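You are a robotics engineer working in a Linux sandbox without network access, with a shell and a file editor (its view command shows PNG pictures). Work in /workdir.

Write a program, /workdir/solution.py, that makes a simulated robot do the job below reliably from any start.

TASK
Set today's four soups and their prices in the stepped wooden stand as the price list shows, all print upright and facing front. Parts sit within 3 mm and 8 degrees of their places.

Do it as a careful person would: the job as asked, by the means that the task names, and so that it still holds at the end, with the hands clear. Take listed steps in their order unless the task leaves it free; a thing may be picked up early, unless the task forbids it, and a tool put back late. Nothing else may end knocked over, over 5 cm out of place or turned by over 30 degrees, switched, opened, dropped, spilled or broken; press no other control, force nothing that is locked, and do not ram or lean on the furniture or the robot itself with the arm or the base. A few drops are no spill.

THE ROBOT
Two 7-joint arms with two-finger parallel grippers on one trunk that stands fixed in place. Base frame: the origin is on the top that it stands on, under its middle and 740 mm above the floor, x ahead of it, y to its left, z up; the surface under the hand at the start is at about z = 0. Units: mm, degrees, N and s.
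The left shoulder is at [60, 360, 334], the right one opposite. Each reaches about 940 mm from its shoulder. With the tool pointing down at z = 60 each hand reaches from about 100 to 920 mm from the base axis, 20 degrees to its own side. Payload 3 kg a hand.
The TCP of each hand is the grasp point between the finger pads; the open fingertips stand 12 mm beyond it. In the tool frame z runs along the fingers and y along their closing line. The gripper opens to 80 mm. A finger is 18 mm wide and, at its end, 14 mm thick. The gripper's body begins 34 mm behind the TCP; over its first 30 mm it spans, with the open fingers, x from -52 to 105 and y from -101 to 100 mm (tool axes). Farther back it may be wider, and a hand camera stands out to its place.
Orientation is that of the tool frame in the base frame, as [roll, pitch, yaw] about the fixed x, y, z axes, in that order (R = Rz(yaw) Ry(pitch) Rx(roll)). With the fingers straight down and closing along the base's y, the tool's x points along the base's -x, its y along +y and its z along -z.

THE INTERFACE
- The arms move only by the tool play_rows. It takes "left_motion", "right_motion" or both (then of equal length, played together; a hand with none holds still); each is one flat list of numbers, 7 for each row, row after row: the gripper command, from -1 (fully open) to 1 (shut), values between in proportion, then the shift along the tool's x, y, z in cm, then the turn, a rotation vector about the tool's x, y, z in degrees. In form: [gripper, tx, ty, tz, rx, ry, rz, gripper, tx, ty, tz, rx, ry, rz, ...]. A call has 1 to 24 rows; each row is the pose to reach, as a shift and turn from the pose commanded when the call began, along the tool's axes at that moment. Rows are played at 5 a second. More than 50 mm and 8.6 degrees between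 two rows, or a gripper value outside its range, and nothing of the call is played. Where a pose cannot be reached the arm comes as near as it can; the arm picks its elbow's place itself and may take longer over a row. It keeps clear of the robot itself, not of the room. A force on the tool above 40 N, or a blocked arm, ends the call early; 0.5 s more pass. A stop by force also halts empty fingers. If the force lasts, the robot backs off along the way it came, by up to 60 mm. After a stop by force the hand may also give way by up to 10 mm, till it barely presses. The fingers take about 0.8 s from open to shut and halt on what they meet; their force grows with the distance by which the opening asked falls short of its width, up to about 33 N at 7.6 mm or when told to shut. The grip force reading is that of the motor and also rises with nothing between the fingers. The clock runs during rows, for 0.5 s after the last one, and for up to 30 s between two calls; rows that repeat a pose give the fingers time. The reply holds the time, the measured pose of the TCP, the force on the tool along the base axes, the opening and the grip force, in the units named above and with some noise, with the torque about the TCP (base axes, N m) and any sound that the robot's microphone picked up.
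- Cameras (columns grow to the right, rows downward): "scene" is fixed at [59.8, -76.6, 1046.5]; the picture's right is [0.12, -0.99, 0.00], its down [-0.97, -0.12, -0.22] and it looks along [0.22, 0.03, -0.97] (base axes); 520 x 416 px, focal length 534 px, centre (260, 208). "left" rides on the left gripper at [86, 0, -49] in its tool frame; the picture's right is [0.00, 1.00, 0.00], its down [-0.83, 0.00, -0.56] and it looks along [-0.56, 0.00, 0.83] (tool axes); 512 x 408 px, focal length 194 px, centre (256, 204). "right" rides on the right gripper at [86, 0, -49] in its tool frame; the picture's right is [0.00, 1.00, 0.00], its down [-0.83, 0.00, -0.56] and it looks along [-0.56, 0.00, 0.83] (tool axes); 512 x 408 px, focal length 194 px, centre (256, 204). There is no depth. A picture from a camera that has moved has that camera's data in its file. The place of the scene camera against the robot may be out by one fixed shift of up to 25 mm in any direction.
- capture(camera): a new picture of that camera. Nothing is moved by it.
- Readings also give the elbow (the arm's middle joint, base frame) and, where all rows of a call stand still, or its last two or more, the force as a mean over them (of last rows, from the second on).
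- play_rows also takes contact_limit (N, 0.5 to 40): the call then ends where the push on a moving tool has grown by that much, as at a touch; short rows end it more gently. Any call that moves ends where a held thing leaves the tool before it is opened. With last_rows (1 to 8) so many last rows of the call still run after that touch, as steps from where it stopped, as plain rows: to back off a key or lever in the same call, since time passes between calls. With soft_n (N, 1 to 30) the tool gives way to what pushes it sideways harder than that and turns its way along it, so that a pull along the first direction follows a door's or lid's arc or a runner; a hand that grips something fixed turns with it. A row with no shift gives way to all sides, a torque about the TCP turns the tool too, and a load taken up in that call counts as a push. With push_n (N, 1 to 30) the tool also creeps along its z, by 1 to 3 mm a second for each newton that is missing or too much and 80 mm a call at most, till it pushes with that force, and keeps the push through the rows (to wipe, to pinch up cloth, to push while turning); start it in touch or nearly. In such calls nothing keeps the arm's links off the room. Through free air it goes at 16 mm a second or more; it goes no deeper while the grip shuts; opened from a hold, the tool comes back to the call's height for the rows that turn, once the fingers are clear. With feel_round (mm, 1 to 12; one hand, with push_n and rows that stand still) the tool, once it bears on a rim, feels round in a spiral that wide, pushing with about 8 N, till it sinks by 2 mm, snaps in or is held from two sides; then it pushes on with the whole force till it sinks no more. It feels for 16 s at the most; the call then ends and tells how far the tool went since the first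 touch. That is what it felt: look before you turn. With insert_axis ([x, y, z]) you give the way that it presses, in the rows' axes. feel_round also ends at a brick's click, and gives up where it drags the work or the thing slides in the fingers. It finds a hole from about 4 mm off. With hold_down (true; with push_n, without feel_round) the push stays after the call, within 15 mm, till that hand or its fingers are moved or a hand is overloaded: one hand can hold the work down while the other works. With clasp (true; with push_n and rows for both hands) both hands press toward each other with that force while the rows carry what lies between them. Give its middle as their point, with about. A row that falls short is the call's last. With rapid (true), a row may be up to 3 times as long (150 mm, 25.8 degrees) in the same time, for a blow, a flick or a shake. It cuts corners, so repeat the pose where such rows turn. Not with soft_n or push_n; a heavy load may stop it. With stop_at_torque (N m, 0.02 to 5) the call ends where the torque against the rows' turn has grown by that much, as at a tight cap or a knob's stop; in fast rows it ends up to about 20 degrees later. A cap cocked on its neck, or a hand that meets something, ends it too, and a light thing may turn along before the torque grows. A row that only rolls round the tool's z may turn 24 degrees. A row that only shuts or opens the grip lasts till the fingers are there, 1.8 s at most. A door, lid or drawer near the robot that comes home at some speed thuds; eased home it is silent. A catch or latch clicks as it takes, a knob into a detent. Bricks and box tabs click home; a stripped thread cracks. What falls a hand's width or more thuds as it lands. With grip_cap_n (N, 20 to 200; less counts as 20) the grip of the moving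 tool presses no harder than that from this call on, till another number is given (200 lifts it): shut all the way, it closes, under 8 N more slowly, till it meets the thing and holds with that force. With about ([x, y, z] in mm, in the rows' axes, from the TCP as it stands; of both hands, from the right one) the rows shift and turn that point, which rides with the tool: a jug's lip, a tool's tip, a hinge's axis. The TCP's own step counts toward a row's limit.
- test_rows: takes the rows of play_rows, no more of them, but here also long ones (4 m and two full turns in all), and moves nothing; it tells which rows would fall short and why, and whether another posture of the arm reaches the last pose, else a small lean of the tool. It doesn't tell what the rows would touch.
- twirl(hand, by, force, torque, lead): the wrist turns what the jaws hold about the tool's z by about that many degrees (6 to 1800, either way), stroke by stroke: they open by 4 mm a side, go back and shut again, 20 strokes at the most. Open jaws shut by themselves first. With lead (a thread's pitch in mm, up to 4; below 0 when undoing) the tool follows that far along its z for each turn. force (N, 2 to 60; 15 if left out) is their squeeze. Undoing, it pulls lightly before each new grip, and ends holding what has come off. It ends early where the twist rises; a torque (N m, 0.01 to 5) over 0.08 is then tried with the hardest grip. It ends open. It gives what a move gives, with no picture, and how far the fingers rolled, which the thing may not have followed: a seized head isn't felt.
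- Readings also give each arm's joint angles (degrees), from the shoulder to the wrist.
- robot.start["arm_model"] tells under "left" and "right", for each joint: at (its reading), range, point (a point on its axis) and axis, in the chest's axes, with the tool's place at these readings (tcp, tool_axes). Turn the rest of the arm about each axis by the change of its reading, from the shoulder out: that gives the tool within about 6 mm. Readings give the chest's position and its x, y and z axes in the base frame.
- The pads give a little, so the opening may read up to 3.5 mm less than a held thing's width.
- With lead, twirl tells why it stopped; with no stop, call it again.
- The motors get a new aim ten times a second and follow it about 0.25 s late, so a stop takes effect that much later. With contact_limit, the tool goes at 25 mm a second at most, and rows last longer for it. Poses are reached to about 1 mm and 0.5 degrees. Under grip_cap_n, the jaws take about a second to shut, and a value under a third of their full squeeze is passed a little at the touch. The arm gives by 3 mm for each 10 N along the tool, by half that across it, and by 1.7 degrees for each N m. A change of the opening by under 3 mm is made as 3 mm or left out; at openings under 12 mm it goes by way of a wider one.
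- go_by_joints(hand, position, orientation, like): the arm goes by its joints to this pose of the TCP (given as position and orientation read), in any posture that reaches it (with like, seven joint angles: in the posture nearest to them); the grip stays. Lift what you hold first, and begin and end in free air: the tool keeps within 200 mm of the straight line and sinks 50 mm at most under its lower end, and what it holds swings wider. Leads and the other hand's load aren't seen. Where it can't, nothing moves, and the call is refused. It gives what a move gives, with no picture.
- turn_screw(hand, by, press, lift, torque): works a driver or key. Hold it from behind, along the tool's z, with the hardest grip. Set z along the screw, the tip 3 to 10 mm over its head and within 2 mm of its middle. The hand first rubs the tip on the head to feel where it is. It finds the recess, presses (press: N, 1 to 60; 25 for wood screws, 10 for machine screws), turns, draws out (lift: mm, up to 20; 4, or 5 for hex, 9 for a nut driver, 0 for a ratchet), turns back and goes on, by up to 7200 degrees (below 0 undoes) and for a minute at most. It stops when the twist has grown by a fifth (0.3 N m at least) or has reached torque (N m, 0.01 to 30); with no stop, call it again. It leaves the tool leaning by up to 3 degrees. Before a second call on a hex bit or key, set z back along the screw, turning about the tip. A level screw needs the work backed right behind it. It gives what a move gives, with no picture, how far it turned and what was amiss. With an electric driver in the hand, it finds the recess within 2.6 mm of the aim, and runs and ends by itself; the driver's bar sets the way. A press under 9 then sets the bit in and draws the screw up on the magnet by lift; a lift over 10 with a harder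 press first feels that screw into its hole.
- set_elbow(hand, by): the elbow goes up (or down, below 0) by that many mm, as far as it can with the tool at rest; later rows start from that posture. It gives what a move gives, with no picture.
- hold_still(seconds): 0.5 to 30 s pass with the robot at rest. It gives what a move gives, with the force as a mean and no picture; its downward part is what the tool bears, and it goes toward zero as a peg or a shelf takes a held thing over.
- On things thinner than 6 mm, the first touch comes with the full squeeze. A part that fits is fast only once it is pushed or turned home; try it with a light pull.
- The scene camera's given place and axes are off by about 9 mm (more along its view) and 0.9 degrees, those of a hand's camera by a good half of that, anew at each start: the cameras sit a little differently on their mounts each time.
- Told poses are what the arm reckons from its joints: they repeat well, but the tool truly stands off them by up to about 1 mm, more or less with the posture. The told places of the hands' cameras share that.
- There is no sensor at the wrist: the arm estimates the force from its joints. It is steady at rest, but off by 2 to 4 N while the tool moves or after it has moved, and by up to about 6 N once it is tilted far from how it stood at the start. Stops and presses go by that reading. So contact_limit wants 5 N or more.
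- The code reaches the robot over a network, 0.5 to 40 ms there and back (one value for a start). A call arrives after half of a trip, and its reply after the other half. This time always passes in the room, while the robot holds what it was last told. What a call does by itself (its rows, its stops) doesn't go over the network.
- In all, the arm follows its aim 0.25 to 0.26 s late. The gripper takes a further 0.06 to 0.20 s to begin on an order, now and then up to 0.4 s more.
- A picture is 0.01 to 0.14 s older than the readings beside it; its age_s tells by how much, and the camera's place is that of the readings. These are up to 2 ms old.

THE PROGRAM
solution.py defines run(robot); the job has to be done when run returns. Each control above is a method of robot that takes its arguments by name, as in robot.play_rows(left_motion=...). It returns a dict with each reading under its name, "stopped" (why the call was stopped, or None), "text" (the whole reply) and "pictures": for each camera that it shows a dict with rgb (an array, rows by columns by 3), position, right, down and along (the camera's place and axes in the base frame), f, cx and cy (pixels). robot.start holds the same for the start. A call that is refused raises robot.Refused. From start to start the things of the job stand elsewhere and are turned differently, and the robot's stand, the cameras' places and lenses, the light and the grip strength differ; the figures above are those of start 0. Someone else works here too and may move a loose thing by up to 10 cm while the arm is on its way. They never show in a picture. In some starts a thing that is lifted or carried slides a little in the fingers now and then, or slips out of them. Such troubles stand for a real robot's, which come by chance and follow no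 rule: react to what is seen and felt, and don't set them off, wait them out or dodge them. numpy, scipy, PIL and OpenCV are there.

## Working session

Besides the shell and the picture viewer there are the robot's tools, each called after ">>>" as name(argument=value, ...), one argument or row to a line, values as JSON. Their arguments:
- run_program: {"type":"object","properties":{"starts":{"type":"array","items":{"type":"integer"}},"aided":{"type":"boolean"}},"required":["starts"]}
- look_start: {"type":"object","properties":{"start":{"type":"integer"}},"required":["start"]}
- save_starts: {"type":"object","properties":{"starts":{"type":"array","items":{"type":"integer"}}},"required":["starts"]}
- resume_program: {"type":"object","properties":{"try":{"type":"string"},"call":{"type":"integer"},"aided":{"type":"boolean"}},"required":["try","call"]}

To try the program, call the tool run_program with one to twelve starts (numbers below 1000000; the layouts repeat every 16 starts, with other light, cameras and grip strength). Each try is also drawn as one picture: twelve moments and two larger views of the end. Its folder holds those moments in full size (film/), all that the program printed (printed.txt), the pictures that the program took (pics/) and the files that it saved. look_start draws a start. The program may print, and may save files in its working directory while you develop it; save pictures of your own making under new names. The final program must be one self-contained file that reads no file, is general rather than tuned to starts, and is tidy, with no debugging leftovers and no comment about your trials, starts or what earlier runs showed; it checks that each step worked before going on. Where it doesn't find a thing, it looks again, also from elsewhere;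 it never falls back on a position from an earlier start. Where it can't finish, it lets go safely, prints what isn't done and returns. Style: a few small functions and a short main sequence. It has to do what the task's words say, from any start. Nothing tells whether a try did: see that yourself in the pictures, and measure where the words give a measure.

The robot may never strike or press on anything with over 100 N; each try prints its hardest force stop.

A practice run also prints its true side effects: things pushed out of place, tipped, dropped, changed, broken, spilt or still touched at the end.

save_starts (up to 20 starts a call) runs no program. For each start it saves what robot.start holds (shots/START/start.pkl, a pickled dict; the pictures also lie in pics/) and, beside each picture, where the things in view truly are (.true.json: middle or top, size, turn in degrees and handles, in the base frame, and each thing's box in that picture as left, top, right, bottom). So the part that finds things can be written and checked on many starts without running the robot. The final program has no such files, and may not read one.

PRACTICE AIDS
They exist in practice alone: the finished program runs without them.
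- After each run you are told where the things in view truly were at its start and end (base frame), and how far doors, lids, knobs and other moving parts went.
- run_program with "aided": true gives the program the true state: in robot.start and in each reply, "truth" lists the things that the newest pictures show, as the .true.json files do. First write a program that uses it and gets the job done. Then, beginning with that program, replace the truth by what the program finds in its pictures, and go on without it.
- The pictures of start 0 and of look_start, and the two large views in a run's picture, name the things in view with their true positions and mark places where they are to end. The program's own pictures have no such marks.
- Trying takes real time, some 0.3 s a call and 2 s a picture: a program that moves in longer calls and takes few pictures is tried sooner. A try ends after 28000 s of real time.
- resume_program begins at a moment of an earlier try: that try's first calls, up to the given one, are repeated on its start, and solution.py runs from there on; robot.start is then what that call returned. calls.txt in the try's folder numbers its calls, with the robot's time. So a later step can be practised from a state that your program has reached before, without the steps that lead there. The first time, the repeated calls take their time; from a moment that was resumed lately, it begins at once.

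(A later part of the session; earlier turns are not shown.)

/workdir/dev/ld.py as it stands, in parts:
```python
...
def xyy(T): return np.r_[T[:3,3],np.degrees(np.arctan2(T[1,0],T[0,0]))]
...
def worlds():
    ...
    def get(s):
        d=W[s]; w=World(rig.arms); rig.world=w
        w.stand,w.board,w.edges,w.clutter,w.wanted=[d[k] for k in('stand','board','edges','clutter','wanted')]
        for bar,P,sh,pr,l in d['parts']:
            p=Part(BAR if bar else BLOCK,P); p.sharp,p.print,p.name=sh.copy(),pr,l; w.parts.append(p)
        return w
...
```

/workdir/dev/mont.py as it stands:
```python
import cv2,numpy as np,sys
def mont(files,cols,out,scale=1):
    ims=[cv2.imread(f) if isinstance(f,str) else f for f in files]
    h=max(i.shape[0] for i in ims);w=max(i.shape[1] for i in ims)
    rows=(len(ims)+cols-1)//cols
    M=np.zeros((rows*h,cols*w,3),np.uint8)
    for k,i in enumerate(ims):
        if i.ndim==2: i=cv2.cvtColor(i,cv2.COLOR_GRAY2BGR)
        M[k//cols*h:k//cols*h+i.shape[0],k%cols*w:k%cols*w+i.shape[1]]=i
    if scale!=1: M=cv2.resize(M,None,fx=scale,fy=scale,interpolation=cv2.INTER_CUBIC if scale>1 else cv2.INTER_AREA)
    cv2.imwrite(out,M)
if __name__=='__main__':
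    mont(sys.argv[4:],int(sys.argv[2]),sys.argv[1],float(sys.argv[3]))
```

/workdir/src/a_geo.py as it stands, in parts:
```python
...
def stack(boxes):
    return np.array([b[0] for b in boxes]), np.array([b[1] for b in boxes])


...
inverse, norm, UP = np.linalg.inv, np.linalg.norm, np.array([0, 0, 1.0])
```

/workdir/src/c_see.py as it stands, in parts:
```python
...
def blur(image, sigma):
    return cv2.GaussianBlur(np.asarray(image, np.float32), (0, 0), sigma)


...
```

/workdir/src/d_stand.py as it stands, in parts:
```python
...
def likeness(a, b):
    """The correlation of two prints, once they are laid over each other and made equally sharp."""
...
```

```bash
cd /workdir; grep -v -E "inspect|aim|seated|insert|wiggled|gripped| set " runs/033_start134/notes.txt | cut -c1-210 | head -150
```

```text
 335  36 c181 !!NoWay no free way for the right arm look_around/look_around/survey/read_parts/look/travel
 397  40 c209 !!NoWay no free way for the right arm [-62, -87, 159] look_around/look_around/survey/read_parts/look/travel
 397  40 c209 !!NoWay no free way for the right arm [-62, -87, 159] survey/read_parts/look/travel/rest/travel
 397  40 c209 !!NoWay no free way for the right arm [-62, -87, 159] survey/read_parts/look/travel/rest/travel
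 397  40 c209 !!NoWay no free way for the right arm [-62, -87, 159] survey/read_parts/look/travel/rest/travel
 397  40 c209 !!NoWay no free way for the right arm [-62, -87, 159] survey/read_parts/look/travel/rest/travel
 397  40 c209 !!NoWay no free way for the right arm [-62, -87, 159] survey/read_parts/look/travel/rest/travel
 397  40 c209 !!NoWay no free way for the right arm [-62, -87, 159] survey/read_parts/look/travel/rest/travel
 397  40 c209 !!NoWay no free way for the right arm [-62, -87, 159] survey/read_parts/look/travel/rest/travel
 397  40 c209 !!NoWay no free way for the right arm [-62, -87, 159] examine/examine/look/travel/rest/travel
 397  40 c209 !!NoWay no free way for the right arm [-62, -87, 159] examine/examine/look/travel/rest/travel
 397  40 c209 !!NoWay no free way for the right arm [-62, -87, 159] examine/examine/look/travel/rest/travel
 397  40 c209 !!NoWay no free way for the right arm [-62, -87, 159] first/examine/examine/look/travel
 397  40 c209 !!NoWay no free way for the right arm [-62, -87, 159] examine/examine/look/travel/rest/travel
 397  40 c209 !!NoWay no free way for the right arm [-62, -87, 159] examine/examine/look/travel/rest/travel
 397  40 c209 !!NoWay no free way for the right arm [-62, -87, 159] examine/examine/look/travel/rest/travel
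 397  40 c209 !!NoWay no free way for the right arm [-62, -87, 159] examine/examine/look/travel/rest/travel
 397  40 c209 !!NoWay no free way for the right arm [-62, -87, 159] first/examine/examine/look/travel
 397  40 c209 !!NoWay no free way for the right arm [-62, -87, 159] examine/examine/look/travel/rest/travel
 397  40 c209 !!NoWay no free way for the right arm [-62, -87, 159] examine/examine/look/travel/rest/travel
 397  40 c209 !!NoWay no free way for the right arm [-62, -87, 159] examine/examine/look/travel/rest/travel
 397  40 c209 !!NoWay no free way for the right arm [-62, -87, 159] examine/examine/look/travel/rest/travel
 397  40 c209 !!NoWay no free way for the right arm [-62, -87, 159] examine/examine/look/travel/rest/travel
 472  44 c236 stray False [238.0, -262.0, 32.0] [239.3, -261.8, 17.6] [-0.0, -0.0, 1.0] 0.73 0.01 0.22 True
 522  49 c256 stray False [624.0, 580.0, 8.0] [614.6, 613.3, 16.0] [1.0, -0.2, -0.0] 0.45 0.34 0.19 False
 559  54 c279 stray False [608.0, 608.0, 24.0] [610.6, 637.7, 17.5] [-1.0, -0.2, 0.2] 0.48 0.3 0.21 False
 589  59 c299 stray False [614.0, 638.0, 8.0] [610.3, 665.7, 12.8] [-1.0, -0.1, 0.1] 0.7 0.22 0.3 False
 589  59 c299 survey parts 21 placed 0 matched 17 of 18 clutter 33 unread 1 lying cpu 396
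 589  59 c299 == (0, 0) left [184.9, 513.2] 388.23 0.97
 609  60 c305 take 1.0 [0.0, -0.3, -0.2] [-55.0, -20.0, -5.0, 166.0, 5.0, 57.0, 11.0]
 641  62 c329 felt [-1.7, 0.3, 3.5, -0.1, 3.1, 0.3] stopped in row 4 (left hand): it sank and bears again, or is held from two sides
 641  62 c330 STOP play_rows stopped in row 2 (left hand): the force on the tool passed its limit at 46 N (the readings are from  [254.4, 226.3, 47.9] [232.2, -360.0, 975.9]
 648  63 c336 == (0, 4) right [250.9, 4.7] 47.36 0.99
 662  64 c343 take 0.92 [0.5, 2.3, 2.3] [55.0, -4.0, 7.0, 154.0, 1.0, 29.0, -162.0]
 694  67 c369 == (0, 3) left [239.1, -261.9] 118.98 0.99
 706  68 c376 take 0.86 [0.0, -0.1, 0.2] [52.0, 34.0, 22.0, 100.0, -3.0, 54.0, 62.0]
 737  71 c401 == (0, 2) right [308.1, -83.0] 57.79 0.99
 750  72 c408 take 0.9 [-0.3, -1.6, -5.1] [47.0, -10.0, 1.0, 161.0, 0.0, 28.0, -149.0]
 780  74 c429 felt [5.8, -7.3, 8.9, 0.2, 0.0, 0.0] None
 798  75 c442 stands True [-0.8, 0.2, -0.0, -0.0, 0.0, -2.0]
 798  75 c442 == (0, 2) right [460.9, -279.9] 50.09 0.99
 807  76 c447 take 1.0 [2.3, 1.3, 1.4] [13.0, -4.0, -2.0, 155.0, 0.0, 29.0, -4.0]
 975  91 c527 !!NoWay no free way for the left arm [242, -212, 98] look_around/look_around/survey/read_parts/look/travel
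1045  96 c552 stray False [252.0, 152.0, 48.0] [251.9, 150.3, 39.3] [0.1, 0.0, 1.0] 0.57 0.08 0.14 True
1079 101 c569 stray False [448.0, 154.0, 72.0] [450.3, 149.7, 15.0] [0.4, 0.3, -0.9] 0.22 0.18 0.12 True
1079 101 c569 survey parts 18 placed 3 matched 14 of 15 clutter 42 unread 1 lying [251.9, 150.3, 39.3, 0.1, 0.0, 1.0] cpu 553
1079 101 c569 relay right [251.9, 150.3, 39.3] [0.1, 0.0, 1.0] [180.0, 70.0, 18.0] 91.65 20.01
1126 102 c593 stands True [-1.2, 2.4, -0.0, 0.0, -0.0, -0.7]
1129 103 c596 relay right [71.5, 164.7, 18.0] [-0.0, 0.0, 1.0] [180.0, 0.0, 18.0] 184.29 22.32
1145 104 c604 take 0.96 [-1.0, 2.1, 6.8] [39.0, 16.0, 40.0, 134.0, 25.0, 33.0, 76.0]
1177 105 c626 stands True [1.0, 0.4, -0.0, -0.0, -0.0, -0.2]
1177 105 c626 == (0, 2) right [179.1, 0.5] 116.16 0.99
1185 106 c631 take 0.8 [0.2, -0.5, 2.3] [74.0, -1.0, -16.0, 151.0, -0.0, 30.0, 108.0]
1224 108 c656 felt [0.3, -0.0, -1.3, 0.1, 1.1, 0.8] stopped in row 4 (right hand): it sank and bears again, or is held from two side
1229 109 c661 == (1, 0) left [304.8, 581.8] 386.24 0.97
1251 110 c668 take 1.0 [0.7, -0.5, 0.1] [-100.0, -38.0, 59.0, 172.0, 68.0, 46.0, 69.0]
1266 110 c677 !!Trouble a part slipped out of the fingers [335, 473, 207] visit/travel/hop/hop/go_to/call
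1409 123 c740 !!NoWay no free way for the left arm look_around/look_around/survey/read_parts/look/travel
1462 128 c758 stray True [320.0, 412.0, 16.0] [324.4, 426.7, 10.8] [-0.0, -1.0, 0.1] 1.22 0.01 0.55 True
1514 133 c784 stray False [300.0, 458.0, 8.0] [310.3, 455.6, 25.6] [0.2, -1.0, -0.0] 0.09 0.0 0.02 True
1548 138 c806 stray False [300.0, 428.0, 24.0] [307.5, 452.1, 26.1] [0.2, 1.0, 0.0] 0.17 0.0 0.05 True
1548 138 c806 survey parts 18 placed 4 matched 14 of 14 clutter 38 unread 2 lying [322.3, 426.6, 8.0, -0.0, 1.0, -0.0] [307.5, 452.1, 26.1, 0.2, 1.0, 0.0] cpu 690
1548 138 c806 relay left [307.5, 452.1, 26.1] [0.2, 1.0, 0.0] [215.0, 0.0, 8.0] 247.29 56.45
1592 138 c816 !!Misfit the fingers did not get a part free [312, 454, 38] persevere/work/clear_strays/relay/take
1790 155 c899 stray False [300.0, 454.0, 8.0] [302.3, 465.6, 15.7] [-1.0, 0.0, 0.2] 0.14 0.01 0.04 True
1850 160 c932 stray False [298.0, 424.0, 8.0] [310.3, 446.0, 27.6] [-0.5, 0.9, 0.1] 0.08 0.01 0.03 True
1889 165 c954 stray False [300.0, 390.0, 56.0] [308.7, 430.6, 28.4] [0.6, 0.8, 0.1] 0.14 0.01 0.05 True
1889 165 c954 survey parts 17 placed 4 matched 13 of 14 clutter 39 unread 1 lying [322.6, 426.1, 8.0, 0.0, 1.0, -0.0] cpu 818
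1889 165 c954 relay right [322.6, 426.1, 8.0] [0.0, 1.0, -0.0] [425.0, -350.0, 8.0] 482.52 18.57
1913 166 c961 take 1.0 [0.4, -0.0, -0.0] [51.0, 61.0, 32.0, 59.0, -38.0, 63.0, -8.0]
1951 166 c982 !!NoWay the right arm took another posture [458, -299, 131] relay/set_down/look/travel/hop/hop
1956 167 c986 stands True [2.1, -0.0, -2.9, 0.0, -0.3, -0.0]
1958 168 c989 relay left [422.1, -350.9, 8.0] [-0.0, 1.0, -0.0] [425.0, -350.0, 62.5] 186.53 90.52
1973 169 c998 take 1.0 [1.2, 0.0, 0.0] [76.0, 50.0, -16.0, 79.0, -6.0, 33.0, 45.0]
2016 170 c1023 stands True [0.0, -3.2, -0.3, -0.7, -0.0, -0.0]
2031 171 c1032 relay left [425.6, -353.1, 62.5] [1.0, 0.0, 0.0] [425.0, -350.0, 18.0] 232.54 133.58
2044 172 c1039 take 0.0 [-0.0, 0.0, 0.0] [89.0, 56.0, -35.0, 67.0, -36.0, 49.0, 96.0]
2044 172 c1039 !!Misfit a part is no longer where it was [476, -353, 242] run/persevere/work/fill_next/relay/take
2221 190 c1125 survey parts 17 placed 4 matched 14 of 14 clutter 47 unread 1 lying [424.8, -353.7, 62.5, 1.0, 0.0, -0.0] cpu 911
2221 190 c1125 relay left [424.8, -353.7, 62.5] [1.0, 0.0, -0.0] [460.0, -350.0, 18.0] 169.7 117.7
2265 191 c1134 take 0.0 [-0.0, 0.0, -0.0] [83.0, 53.0, -27.0, 66.0, -31.0, 50.0, 87.0]
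2265 191 c1134 !!Misfit a part is no longer where it was [474, -353, 243] run/persevere/work/fill_next/relay/take
2401 204 c1196 survey parts 17 placed 4 matched 14 of 14 clutter 43 unread 1 lying [424.8, -354.0, 62.5, 1.0, 0.0, -0.0] cpu 991
2401 204 c1196 relay right [424.8, -354.0, 62.5] [1.0, 0.0, -0.0] [425.0, -350.0, 62.5] 45.34 46.13
2442 205 c1203 take 0.94 [-0.0, 1.6, 0.0] [4.0, -15.0, -3.0, 150.0, -1.0, 45.0, -180.0]
2475 206 c1225 stands True [-0.0, -0.8, 0.7, 0.4, 0.0, 0.0]
2479 207 c1228 relay left [423.1, -350.0, 62.5] [1.0, -0.0, 0.0] [425.0, -315.0, 18.0] 199.76 129.38
2501 208 c1236 take 0.0 [0.0, 0.0, -0.0] [70.0, 45.0, -15.0, 93.0, -9.0, -15.0, 20.0]
2501 208 c1236 !!Misfit a part is no longer where it was [474, -350, 242] run/persevere/work/fill_next/relay/take
2637 221 c1296 survey parts 17 placed 4 matched 14 of 14 clutter 46 unread 1 lying [423.0, -349.5, 62.5, 1.0, -0.0, 0.0] cpu 1089
2637 221 c1296 relay left [423.0, -349.5, 62.5] [1.0, -0.0, 0.0] [460.0, -350.0, 18.0] 143.42 101.95
2679 222 c1305 take 0.68 [-0.0, 0.4, -0.0] [63.0, 41.0, -4.0, 92.0, -2.0, -1.0, 6.0]
2716 223 c1328 stands True [-0.2, -0.7, -0.0, 0.0, -0.0, -0.1]
2721 224 c1332 == (1, 0) right [460.6, -349.8] 51.96 0.98
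2736 225 c1341 take 1.0 [-0.1, 0.7, 0.0] [-3.0, -5.0, 5.0, 156.0, 1.0, 29.0, 58.0]
2770 228 c1368 == (1, 1) right [393.1, 7.7] 172.07 0.99
2778 229 c1373 take 0.96 [-0.6, 0.7, 0.5] [27.0, 6.0, 20.0, 146.0, 4.0, 17.0, -198.0]
2808 232 c1399 == (1, 4) left [178.8, -156.9] 81.12 0.98
2820 233 c1406 take 0.68 [1.1, -0.5, -7.7] [71.0, 15.0, 1.0, 129.0, -1.0, 37.0, 33.0]
2851 236 c1433 relay left [76.3, -78.2, 18.0] [0.0, -0.0, 1.0] [285.0, -315.0, 18.0] 101.28 26.32
2859 237 c1438 take 0.9 [-0.6, 0.1, 1.2] [15.0, 19.0, 62.0, 137.0, 16.0, 53.0, 48.0]
2896 238 c1460 stands True [1.8, -0.3, -0.0, 0.0, 0.0, 0.2]
2896 238 c1460 == (1, 3) left [285.0, -316.8] 99.34 0.99
2906 239 c1466 take 0.86 [0.2, 0.4, -1.8] [38.0, 51.0, 45.0, 84.0, -38.0, 61.0, 12.0]
2937 242 c1492 == (1, 2) left [203.2, -101.6] 95.62 0.99
2943 243 c1496 take 0.9 [0.2, 0.8, -0.3] [70.0, 6.0, 2.0, 141.0, -1.0, 33.0, -109.0]
2969 245 c1517 felt [1.6, 0.4, -0.5, 0.4, -0.4, -0.2] stopped in row 4 (left hand): it sank and bears again, or is held from two sides
2974 246 c1522 == (2, 0) right [148.0, 186.7] 95.45 0.84
2988 247 c1530 take 1.0 [0.4, 0.2, -0.0] [73.0, 9.0, 6.0, 136.0, -2.0, 34.0, -15.0]
3024 250 c1562 == (2, 4) left [351.5, -226.5] 62.2 0.99
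3039 251 c1570 take 0.82 [-0.0, -0.4, 2.7] [40.0, 34.0, 26.0, 102.0, -19.0, 49.0, -196.0]
3067 253 c1592 felt [0.3, 0.5, 0.1, -0.6, -0.1, 0.2] stopped in row 4 (left hand): it sank and bears again, or is held from two sides
3071 254 c1597 == (2, 2) left [355.6, -57.5] 53.05 0.99
3075 255 c1601 take 0.88 [1.0, 1.2, 1.8] [51.0, 10.0, 4.0, 135.0, -1.0, 34.0, -92.0]
3101 258 c1626 == (2, 3) left [422.6, -87.2] 41.01 0.98
3106 259 c1630 take 0.7 [1.1, 0.0, 2.9] [48.0, 19.0, 3.0, 122.0, -2.0, 39.0, 4.0]
3133 262 c1655 == (3, 0) left [410.6, 491.9] 54.81 0.91
3139 263 c1660 take 1.0 [-0.3, -0.5, -0.2] [-18.0, -9.0, -2.0, 161.0, -0.0, 28.0, 64.0]
3168 265 c1682 felt [-1.5, 0.3, 0.1, 0.2, 0.0, 0.4] stopped in row 4 (left hand): it sank and bears again, or is held from two sides
3175 266 c1688 relay left [115.6, -24.8, 18.0] [0.0, -0.0, 1.0] [180.0, -140.0, 18.0] 124.75 70.86
3184 267 c1694 take 0.86 [-1.9, -0.0, 3.6] [10.0, 23.0, 59.0, 135.0, 13.0, 70.0, 36.0]
3211 268 c1712 stands True [1.4, 1.2, -0.0, 0.0, 0.0, -4.7]
3211 268 c1712 == (3, 1) left [178.2, -140.4] 43.18 0.99
3220 269 c1718 take 0.79 [0.7, -1.2, 2.8] [75.0, 11.0, 2.0, 134.0, -0.0, 35.0, -136.0]
3247 272 c1743 == (3, 2) right [109.2, 96.0] 111.74 0.98
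3261 273 c1751 take 0.96 [0.9, 0.3, 0.6] [0.0, 26.0, 80.0, 143.0, -42.0, 41.0, -69.0]
3289 275 c1774 felt [-1.1, -0.6, -0.1, -0.2, 0.3, 0.5] stopped in row 4 (right hand): it sank and bears again, or is held from two side
3293 276 c1779 == (3, 4) right [178.4, 70.1] 50.74 0.99
3299 277 c1784 take 0.9 [-0.2, 0.8, -1.6] [56.0, 2.0, 18.0, 148.0, -1.0, 31.0, -137.0]
3311 277 c1791 !!Trouble a part slipped out of the fingers [178, 70, 153] deliver/take/visit/slide/call
3427 289 c1841 survey parts 5 placed 16 matched 2 of 2 clutter 44 unread 1 lying [66.8, 52.1, 8.0, 0.0, -1.0, -0.0] cpu 1203
3427 289 c1841 relay right [66.8, 52.1, 8.0] [0.0, -1.0, -0.0] [180.0, -140.0, 8.0] 356.44 49.41
3463 290 c1847 take 0.82 [-1.7, 0.0, -0.0] [68.0, 12.0, 12.0, 130.0, 2.0, 64.0, -172.0]
3493 291 c1868 stands False [-5.6, 0.0, -5.2, -0.0, -0.2, 0.0]
3615 304 c1923 survey parts 5 placed 16 matched 2 of 2 clutter 42 unread 1 lying [174.5, -143.6, 8.0, -0.0, -1.0, 0.0] cpu 1325
3615 304 c1923 relay right [174.5, -143.6, 8.0] [-0.0, -1.0, 0.0] [180.0, -140.0, 19.3] 241.34 25.25
3649 305 c1927 take 1.0 [0.3, 0.0, 0.0] [62.0, 2.0, 3.0, 150.0, -5.0, 76.0, -3.0]
3681 306 c1947 stands True [0.7, -4.4, -2.4, 13.0, 0.4, -3.6]
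3693 307 c1953 == (3, 4) left [180.7, -135.5] 42.97 0.99
3699 308 c1958 take 0.9 [-0.5, -0.3, 2.7] [77.0, 10.0, -0.0, 136.0, -0.0, 34.0, -124.0]
3725 311 c1983 relay right [438.7, -22.1, 18.0] [-0.0, 0.0, 1.0] [390.0, -105.0, 18.0] 114.27 11.75
3739 312 c1990 take 0.86 [1.5, 2.3, 4.0] [34.0, 8.0, 8.0, 138.0, 0.0, 33.0, -11.0]
3769 313 c2009 stands True [-3.2, 2.0, 0.0, -0.0, -0.0, -2.6]
3769 313 c2009 == (3, 3) left [387.1, -102.5] 39.43 0.99
3780 314 c2016 take 0.82 [0.5, -0.8, 3.5] [55.0, 18.0, -0.0, 124.0, 0.0, 38.0, 44.0]
3808 316 c2038 felt [1.4, -0.0, 0.1, 0.1, -0.0, 0.0] stopped in row 4 (left hand): it sank and bears again, or is held from two sides
3987 332 c2115 survey parts 4 placed 18 matched 0 of 0 clutter 38 unread 1 lying [613.1, 686.0, 8.0, 0.0, -1.0, 0.0] cpu 1488
3987 332 c2115 !!Trouble no hand can get at a spare part [364, 442, 154] run/run/persevere/work/put_back_next
4159 345 c2180 survey parts 3 placed 18 matched 0 of 0 clutter 47 unread 0 lying cpu 1594
```

```bash
cd /workdir; cat > dev/t122.py <<'E'
# collect prints of first surveys with true names
from ld import *
start,W=pickle.load(open('/workdir/dev/worlds.pkl','rb'))
print([ (x[1][:2,3].round(),x[4]) for x in W[4]['parts']][:22])
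out=[]
for f in sorted(glob.glob('/workdir/runs/03[0-3]_*/log.pkl'))+sorted(glob.glob('/workdir/runs/025_*/log.pkl')):
    d=pickle.load(open(f,'rb')); s=int(f.split('start')[1].split('/')[0])
    S=[x for x in d.get('states',[]) if x.get('kind','survey')=='survey' and 'parts' in x]
    if not S or not d['wanted']: continue
    ps=[]
    for t in S[0]['parts']:
        bar,P,sh,pr=t[:4]
        near=min(W[s%16]['parts'],key=lambda x:norm(x[1][:2,3]-P[:2,3]))
        ps.append((bar,P,sh,pr,near[4] if norm(near[1][:2,3]-P[:2,3])<12 else None))
    out.append((s,d['wanted'],ps)); del d
pickle.dump(out,open('prints.pkl','wb')); print(len(out))
E
cd dev; timeout 550 python t122.py 2>&1 | cut -c1-1500
```

```text
[(array([476., -22.]), 'tortilla name bar'), (array([453., 252.]), 'clam chowder name bar'), (array([335., 205.]), None), (array([272., 237.]), 'black bean name bar'), (array([ 346., -429.]), None), (array([ 266., -269.]), None), (array([ 388., -535.]), 'number zero block'), (array([ 185., -294.]), 'number one block'), (array([ 291., -319.]), None), (array([ 464., -231.]), 'number nine block'), (array([ 343., -251.]), 'number four block'), (array([ 452., -509.]), None), (array([ 341., -371.]), 'number nine block'), (array([ 451., -356.]), 'number two block'), (array([ 256., -490.]), 'number nine block'), (array([ 294., -385.]), 'number one block'), (array([ 492., -347.]), 'number nine block'), (array([ 542., -310.]), 'number four block'), (array([ 131., -458.]), 'number eight block'), (array([ 145., -529.]), None), (array([176., 206.]), 'tomato basil name bar')]
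37
```

```bash
cd /workdir; cat > dev/t123.py <<'E'
from ld import *
out=pickle.load(open('prints.pkl','rb'))
LIST={(3,1):'one',(3,2):'two',(3,3):'nine',(3,4):'nine',(2,2):'eight',(2,3):'four',(2,4):'nine',(1,1):'one',(1,2):'zero',(1,3):'four',(1,4):'nine',(0,2):'nine',(0,3):'four',(0,4):'nine',(0,0):'black',(1,0):'tortilla',(2,0):'tomato',(3,0):'clam'}
rows=[]
for s,wanted,ps in out:
    for bar,P,sh,pr,name in ps:
        if pr is None: continue
        sc={}
        for k,x in wanted.items():
            if (k[1]==0)==bar: sc.setdefault(LIST[k],[]).append(likeness(x,pr))
        best=max(sc,key=lambda c:max(sc[c])); second=max(max(v) for c,v in sc.items() if c!=best)
        rows.append((s,bar,P[:2,3].round(),sh[0],name,best,min(sc[best]),max(sc[best]),second,pr))
pickle.dump(rows,open('rows.pkl','wb'))
for bar in (0,1):
    R=[r for r in rows if r[1]==bar]; thr=0.983 if not bar else 0.86
    print('bar',bar,len(R))
    low=sorted([r for r in R if r[6]<thr],key=lambda r:-r[6])
    ims=[]
    for r in low[:150 if not bar else 60]:
        im=cv2.resize(np.uint8(255*np.clip(r[9],0,1)),None,fx=2.6 if not bar else 1.3,fy=2.6 if not bar else 1.3); im=cv2.copyMakeBorder(im,0,36,2,2,0)
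        im=cv2.cvtColor(im,cv2.COLOR_GRAY2BGR)
        cv2.putText(im,'%s %.2f'%(r[5][:3],r[3]),(1,im.shape[0]-24),0,.36,(0,255,255)); cv2.putText(im,'%.3f'%r[6],(1,im.shape[0]-13),0,.36,(0,255,0)); cv2.putText(im,'%.3f'%r[8],(1,im.shape[0]-2),0,.36,(255,200,0)); ims.append(im)
    mont(ims,20 if not bar else 6,'/workdir/dev/o%d.png'%bar)
E
cd dev; timeout 550 python t123.py 2>&1 | cut -c1-1500; cat mont.py
```

```text
Traceback (most recent call last):
  File "/workdir/dev/t123.py", line 11, in <module>
    best=max(sc,key=lambda c:max(sc[c])); second=max(max(v) for c,v in sc.items() if c!=best)
ValueError: max() iterable argument is empty
import cv2,numpy as np,sys
def mont(files,cols,out,scale=1):
    ims=[cv2.imread(f) if isinstance(f,str) else f for f in files]
    h=max(i.shape[0] for i in ims);w=max(i.shape[1] for i in ims)
    rows=(len(ims)+cols-1)//cols
    M=np.zeros((rows*h,cols*w,3),np.uint8)
    for k,i in enumerate(ims):
        if i.ndim==2: i=cv2.cvtColor(i,cv2.COLOR_GRAY2BGR)
        M[k//cols*h:k//cols*h+i.shape[0],k%cols*w:k%cols*w+i.shape[1]]=i
    if scale!=1: M=cv2.resize(M,None,fx=scale,fy=scale,interpolation=cv2.INTER_CUBIC if scale>1 else cv2.INTER_AREA)
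    cv2.imwrite(out,M)
if __name__=='__main__':
    mont(sys.argv[4:],int(sys.argv[2]),sys.argv[1],float(sys.argv[3]))
```

```bash
cd /workdir/dev; sed -i "s/second=max(max(v) for c,v in sc.items() if c!=best)/second=max([max(v) for c,v in sc.items() if c!=best],default=0)/; s/^    for bar,P,sh,pr,name in ps:/    if len(wanted)!=18: print(s,list(wanted)); continue\n    for bar,P,sh,pr,name in ps:/; s/mont(ims,20 if not bar else 6,'\/workdir\/dev\/o%d.png'%bar)/mont(ims,20 if not bar else 6,'\/workdir\/dev\/o%d.png'%bar)/" t123.py; timeout 550 python t123.py 2>&1 | cut -c1-1500
```

```text
1 [(0, 0), (0, 2), (0, 3), (0, 4), (1, 0), (1, 1), (1, 2), (1, 3), (1, 4), (2, 0), (2, 3), (2, 4)]
10 [(0, 2), (0, 3), (0, 4)]
2 [(0, 0), (0, 2), (0, 3), (0, 4)]
3 [(0, 0), (0, 2), (0, 3), (0, 4), (2, 0), (2, 2), (2, 3), (2, 4), (3, 0), (3, 1), (3, 2), (3, 3), (3, 4)]
6 [(0, 0), (0, 2), (0, 3), (0, 4), (1, 0), (1, 1), (1, 2), (1, 3), (1, 4), (3, 1), (3, 2), (3, 3), (3, 4)]
bar 0 502
bar 1 150
```

View /workdir/dev/o0.png

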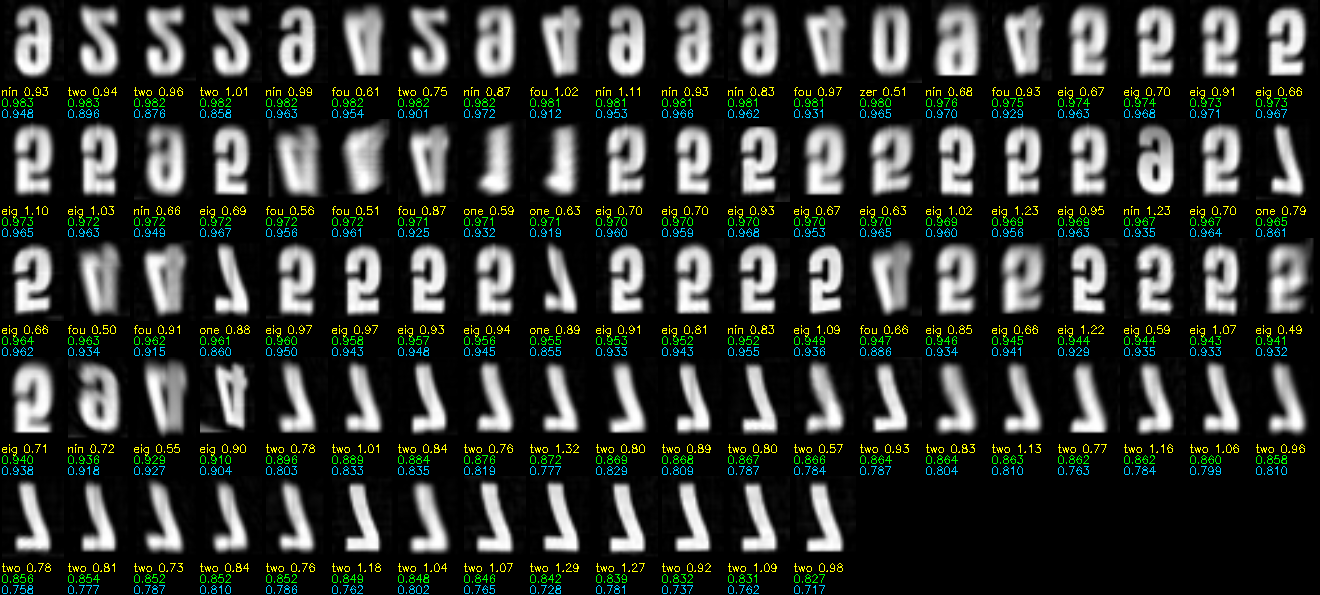

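View /workdir/dev/o1.png

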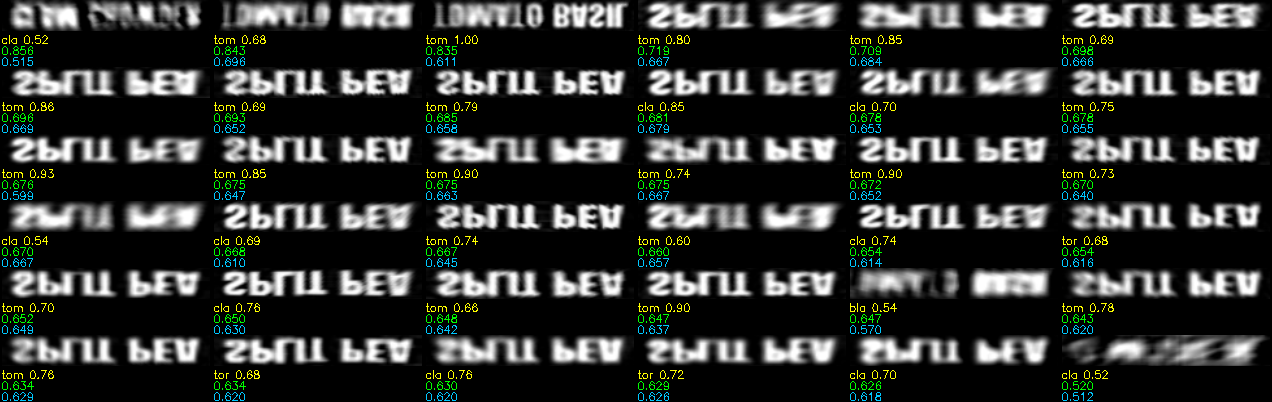

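```bash
cd /workdir; cat > dev/t124.py <<'E'
from ld import *
out=pickle.load(open('prints.pkl','rb'))
LIST={(3,1):'one',(3,2):'two',(3,3):'nine',(3,4):'nine',(2,2):'eight',(2,3):'four',(2,4):'nine',(1,1):'one',(1,2):'zero',(1,3):'four',(1,4):'nine',(0,2):'nine',(0,3):'four',(0,4):'nine'}
def al(a,b):
    warp=np.eye(2,3,dtype=np.float32)
    try: warp=cv2.findTransformECC(a,b,warp,cv2.MOTION_AFFINE,(cv2.TERM_CRITERIA_COUNT,20,0),None,5)[1]
    except cv2.error: pass
    if np.abs(warp[:,:2]-np.eye(2)).max()<0.27: b=cv2.warpAffine(b,warp,a.shape[::-1],flags=cv2.INTER_LINEAR|cv2.WARP_INVERSE_MAP)
    return b
BL=((0.5,0.5),(1,0.5),(1.5,0.5),(0.5,1),(0.5,1.5))
cc=lambda a,b:np.corrcoef(a.ravel(),b.ravel())[0,1]
def resid(a,b,s):
    a,b=a-a.mean(),b-b.mean(); r=a/a.std()-b/b.std(); return np.abs(blur(r,s)).max()
def m_dog(s): return lambda a,b:max(cc(blur(a,o)-blur(a,s),blur(b,p)-blur(b,s)) for o,p in BL)
def m_max(s): return lambda a,b:-min(resid(blur(a,o),blur(b,p),s) for o,p in BL)
def gainfit(a,b):
    y,x=np.mgrid[-1:1:a.shape[0]*1j,-1:1:a.shape[1]*1j]
    B=[blur(b,s) for s in (0.5,1.5,3)]; 
    A=np.stack([np.ones_like(b)]+B+[B[1]*x,B[1]*y,B[1]**2],-1).reshape(-1,7); t=a.ravel()
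    return (t-A@np.linalg.lstsq(A,t,rcond=None)[0]).reshape(a.shape)/a.std()
def m_fit(s): return lambda a,b:-np.abs(blur(gainfit(blur(b,.7),a).astype(np.float32),s)).max()
M=dict(now=lambda a,b:max(cc(blur(a,o),blur(b,p)) for o,p in BL),dog3=m_dog(3),dog5=m_dog(5),max1=m_max(1),max15=m_max(1.5),fit1=m_fit(1),fit15=m_fit(1.5),fitrms=lambda a,b:-gainfit(blur(b,.7),a).std())
# labels by layout position
lab={}
D=[]
for s,wanted,ps in out:
    if len(wanted)!=18: continue
    for bar,P,sh,pr,name in ps:
        if bar or pr is None or sh[0]<0.55: continue
        pairs={k:(x,al(x,pr)) for k,x in wanted.items() if k[1]}
        sc={n:{k:f(*pairs[k]) for k in pairs} for n,f in M.items()}
        k=max(sc['now'],key=sc['now'].get); x,y=P[:2,3]
        spare=min(abs(x-291),abs(x-346))<4 and abs(xyy(P)[3]+88)<9 and sc['now'][k]<0.9755
        t='spare' if spare else LIST[k] if sc['now'][k]>0.93 or 1 else None
        D.append((s,t,sh[0],sc,P[:2,3].round(),sc['now'][k],pr))
pickle.dump(D,open('D.pkl','wb'))
print(len(D),sum(d[1]=='spare' for d in D))
print([(d[0],d[1],d[4],round(d[5],3)) for d in D if d[1]!='spare' and d[5]<0.976])
for n in M:
    true=np.array([np.median([v for k,v in d[3][n].items() if LIST[k]==d[1]]) for d in D if d[1]!='spare' and d[5]>0.96])
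    sp=np.array([max(d[3][n].values()) for d in D if d[1]=='spare']); wrong=np.array([max(v for k,v in d[3][n].items() if LIST[k]!=d[1]) for d in D if d[1]!='spare'and d[5]>0.96])
    print(n,'true pct',np.percentile(true,[0,1,2,5,50]).round(3).tolist(),'spare top',np.sort(sp)[::-1][:4].round(3).tolist(),'wrong top',np.sort(wrong)[::-1][:4].round(3).tolist(),'true below spare max',(true<sp.max()).sum(),'below wrong max',(true<wrong.max()).sum(), 'order errors',(true<wrong).sum())
E
cd dev; timeout 550 python t124.py 2>&1 | cut -c1-1500
```

```text
487 54
[(13, 'eight', array([241., -70.]), np.float64(0.952)), (13, 'two', array([ 296., -180.]), np.float64(0.827)), (97, 'four', array([ 61., -80.]), np.float64(0.975)), (115, 'eight', array([ 274., -340.]), np.float64(0.929)), (120, 'one', array([139.,  99.]), np.float64(0.973)), (121, 'nine', array([ 260., -172.]), np.float64(0.974)), (121, 'eight', array([ 74., -77.]), np.float64(0.91)), (124, 'four', array([ 79., -26.]), np.float64(0.948)), (124, 'nine', array([478., -81.]), np.float64(0.975)), (125, 'two', array([ 296., -179.]), np.float64(0.864)), (125, 'eight', array([243., -71.]), np.float64(0.97)), (130, 'nine', array([145.,  11.]), np.float64(0.94)), (132, 'four', array([ 342., -251.]), np.float64(0.975)), (134, 'two', array([ 296., -178.]), np.float64(0.862)), (134, 'eight', array([241., -70.]), np.float64(0.943)), (134, 'four', array([424., -88.]), np.float64(0.963)), (137, 'eight', array([290., -70.]), np.float64(0.953)), (141, 'eight', array([241., -70.]), np.float64(0.957)), (141, 'two', array([ 297., -180.]), np.float64(0.839)), (8, 'one', array([138.,  98.]), np.float64(0.975))]
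now true pct [0.963, 0.973, 0.978, 0.984, 0.994] spare top [0.974, 0.974, 0.973, 0.973] wrong top [0.989, 0.989, 0.989, 0.989] true below spare max 8 below wrong max 52 order errors 0
dog3 true pct [0.891, 0.93, 0.947, 0.964, 0.985] spare top [0.924, 0.924, 0.921, 0.905] wrong top [0.964, 0.964, 0.963, 0.962] true below spare max 4 below wrong max 22 order errors 0
dog5 true pct [0.936, 0.957, 0.965, 0.977, 0.99] spare top [0.956, 0.954, 0.951, 0.948] wrong top [0.98, 0.98, 0.979, 0.979] true below spare max 5 below wrong max 31 order errors 0
max1 true pct [-0.883, -0.742, -0.595, -0.535, -0.314] spare top [-0.6209999918937683, -0.7300000190734863, -0.7490000128746033, -0.7630000114440918] wrong top [-0.367000013589859, -0.4830000102519989, -0.527999997138977, -0.5479999780654907] true below spare max 8 below wrong max 121 order errors 0
max15 true pct [-0.726, -0.619, -0.501, -0.443, -0.247] spare top [-0.49300000071525574, -0.550000011920929, -0.5519999861717224, -0.5550000071525574] wrong top [-0.30000001192092896, -0.367000013589859, -0.3779999911785126, -0.38499999046325684] true below spare max 10 below wrong max 116 order errors 1
fit1 true pct [-1.124, -0.527, -0.496, -0.452, -0.257] spare top [-0.781000018119812, -0.7979999780654907, -0.7979999780654907, -0.8870000243186951] wrong top [-0.5400000214576721, -0.5509999990463257, -0.5649999976158142, -0.5740000009536743] true below spare max 1 below wrong max 4 order errors 0
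fit15 true pct [-0.784, -0.414, -0.367, -0.323, -0.184] spare top [-0.5519999861717224, -0.5569999814033508, -0.5950000286102295, -0.6330000162124634] wrong top [-0.40700000524520874, -0.41600000858306885, -0.4189999997615814, -0.4230000078678131] true below spare max 1 below wrong max 5 order errors 0
fitrms true pct [-0.319, -0.194, -0.176, -0.158, -0.099] spare top [-0.241, -0.255, -0.275, -0.283] wrong top [-0.151, -0.155, -0.156, -0.16] true below spare max 1 below wrong max 36 order errors 0
```

```bash
cd /workdir; cat > dev/t125.py <<'E'
exec(open('t124.py').read().split("# labels")[0])
NAMES={(0,0):'black',(1,0):'tortilla',(2,0):'tomato',(3,0):'clam'}
M={k:M[k] for k in('now','fit1','fit15','fitrms')}; M['fit25']=m_fit(2.5); M['fit4']=m_fit(4)
D=[]
for s,wanted,ps in out:
    if len(wanted)!=18: continue
    for bar,P,sh,pr,name in ps:
        if not bar or pr is None or sh[0]<0.55: continue
        pairs={k:(x,al(x,pr)) for k,x in wanted.items() if not k[1]}
        sc={n:{k:f(*pairs[k]) for k in pairs} for n,f in M.items()}
        k=max(sc['now'],key=sc['now'].get)
        D.append((s,k if sc['now'][k]>0.78 else None,sc))
for n in M:
    true=np.array([d[2][n][d[1]] for d in D if d[1]]); wrong=np.array([max(v for k,v in d[2][n].items() if k!=d[1]) for d in D])
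    print(n,np.sort(true)[:6].round(3).tolist(),np.median(true),np.sort(wrong)[::-1][:5].round(3).tolist())
D=pickle.load(open('D.pkl','rb'))
print([(d[0],d[1],round(d[2],2),round(d[5],3),round(max(v for k,v in d[3]['fit1'].items()),2),LIST[max(d[3]['fit1'],key=d[3]['fit1'].get)]) for d in D if d[1]!='spare' and max(d[3]['fit1'].values())<-0.5])
print(sorted([(round(max(v for k,v in d[3]['fit1'].items() if LIST[k]!=d[1]),2),d[1],LIST[max((k for k in LIST if LIST[k]!=d[1]),key=d[3]['fit1'].get)],round(d[2],2)) for d in D])[::-1][:25])
E
cd dev; timeout 550 python t125.py 2>&1 | sed 's/np.float..//g' | cut -c1-1500
```

```text
now [0.835, 0.843, 0.862, 0.874, 0.899, 0.899] 0.9544908527138963 [0.719, 0.709, 0.698, 0.696, 0.696]
fit1 [-1.3799999952316284, -1.3580000400543213, -1.3559999465942383, -1.3329999446868896, -1.3300000429153442, -1.2990000247955322] -0.9226572 [-1.6069999933242798, -1.6519999504089355, -1.7120000123977661, -1.7170000076293945, -1.7300000190734863]
fit15 [-1.2610000371932983, -1.1929999589920044, -1.187000036239624, -1.1610000133514404, -1.0789999961853027, -1.0779999494552612] -0.7532749 [-1.4299999475479126, -1.5369999408721924, -1.565999984741211, -1.5670000314712524, -1.590999960899353]
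fitrms [-0.432, -0.421, -0.399, -0.394, -0.382, -0.377] -0.2523182298473156 [-0.592, -0.601, -0.626, -0.637, -0.64]
fit25 [-1.0379999876022339, -0.9300000071525574, -0.9169999957084656, -0.9110000133514404, -0.8679999709129333, -0.8550000190734863] -0.5353426 [-1.1009999513626099, -1.156000018119812, -1.1710000038146973, -1.1729999780654907, -1.1790000200271606]
fit4 [-0.7699999809265137, -0.7250000238418579, -0.6660000085830688, -0.6610000133514404, -0.6330000162124634, -0.6140000224113464] -0.336128 [-0.6840000152587891, -0.7239999771118164, -0.7260000109672546, -0.7310000061988831, -0.7310000061988831]
[(13, 'eight', (0.81), (0.952), (-1.12), 'nine'), (13, 'two', (0.98), (0.827), (-1.3), 'two'), (107, 'nine', (1.16), (0.99), (-0.56), 'nine'), (115, 'eight', (0.55), (0.929), (-0.97), 'eight'), (120, 'one', (0.63), (0.973), (-0.5), 'one'), (121, 'eight', (0.9), (0.91), (-1.01), 'nine'), (124, 'four', (0.66), (0.948), (-0.56), 'four'), (125, 'two', (0.93), (0.864), (-1.3), 'two'), (125, 'eight', (0.93), (0.97), (-1.12), 'eight'), (128, 'four', (1.07), (0.99), (-0.51), 'four'), (130, 'nine', (0.72), (0.94), (-0.81), 'nine'), (134, 'two', (1.16), (0.862), (-1.18), 'two'), (134, 'eight', (1.07), (0.943), (-1.03), 'eight'), (137, 'eight', (0.91), (0.953), (-1.1), 'nine'), (141, 'eight', (0.93), (0.957), (-1.15), 'eight'), (141, 'two', (1.27), (0.839), (-1.26), 'two'), (12, 'nine', (0.68), (0.983), (-0.64), 'nine'), (8, 'one', (0.59), (0.975), (-0.61), 'one')]
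[((-0.54), 'nine', 'eight', (0.61)), ((-0.55), 'eight', 'zero', (0.99)), ((-0.57), 'zero', 'eight', (0.89)), ((-0.57), 'eight', 'zero', (0.99)), ((-0.59), 'nine', 'eight', (0.62)), ((-0.61), 'eight', 'zero', (0.69)), ((-0.62), 'nine', 'zero', (0.87)), ((-0.63), 'nine', 'eight', (0.66)), ((-0.63), 'eight', 'zero', (0.75)), ((-0.64), 'nine', 'eight', (1.02)), ((-0.64), 'eight', 'zero', (0.99)), ((-0.64), 'eight', 'zero', (0.92)), ((-0.65), 'eight', 'zero', (1.02)), ((-0.66), 'nine', 'eight', (0.95)), ((-0.66), 'nine', 'eight', (0.64)), ((-0.67), 'nine', 'zero', (0.66)), ((-0.67), 'nine', 'eight', (1.03)), ((-0.68), 'nine', 'eight', (1.11)), ((-0.68), 'nine', 'eight', (1.01)), ((-0.68), 'nine', 'eight', (0.66)), ((-0.69), 'nine', 'zero', (0.67)), ((-0.69), 'nine', 'eight', (0.81)), ((-0.69), 'nine', 'eight', (0.68)), ((-0.69), 'four', 'eight', (1.08)), ((-0.69), 'eight', 'zero', (1.07))]
```

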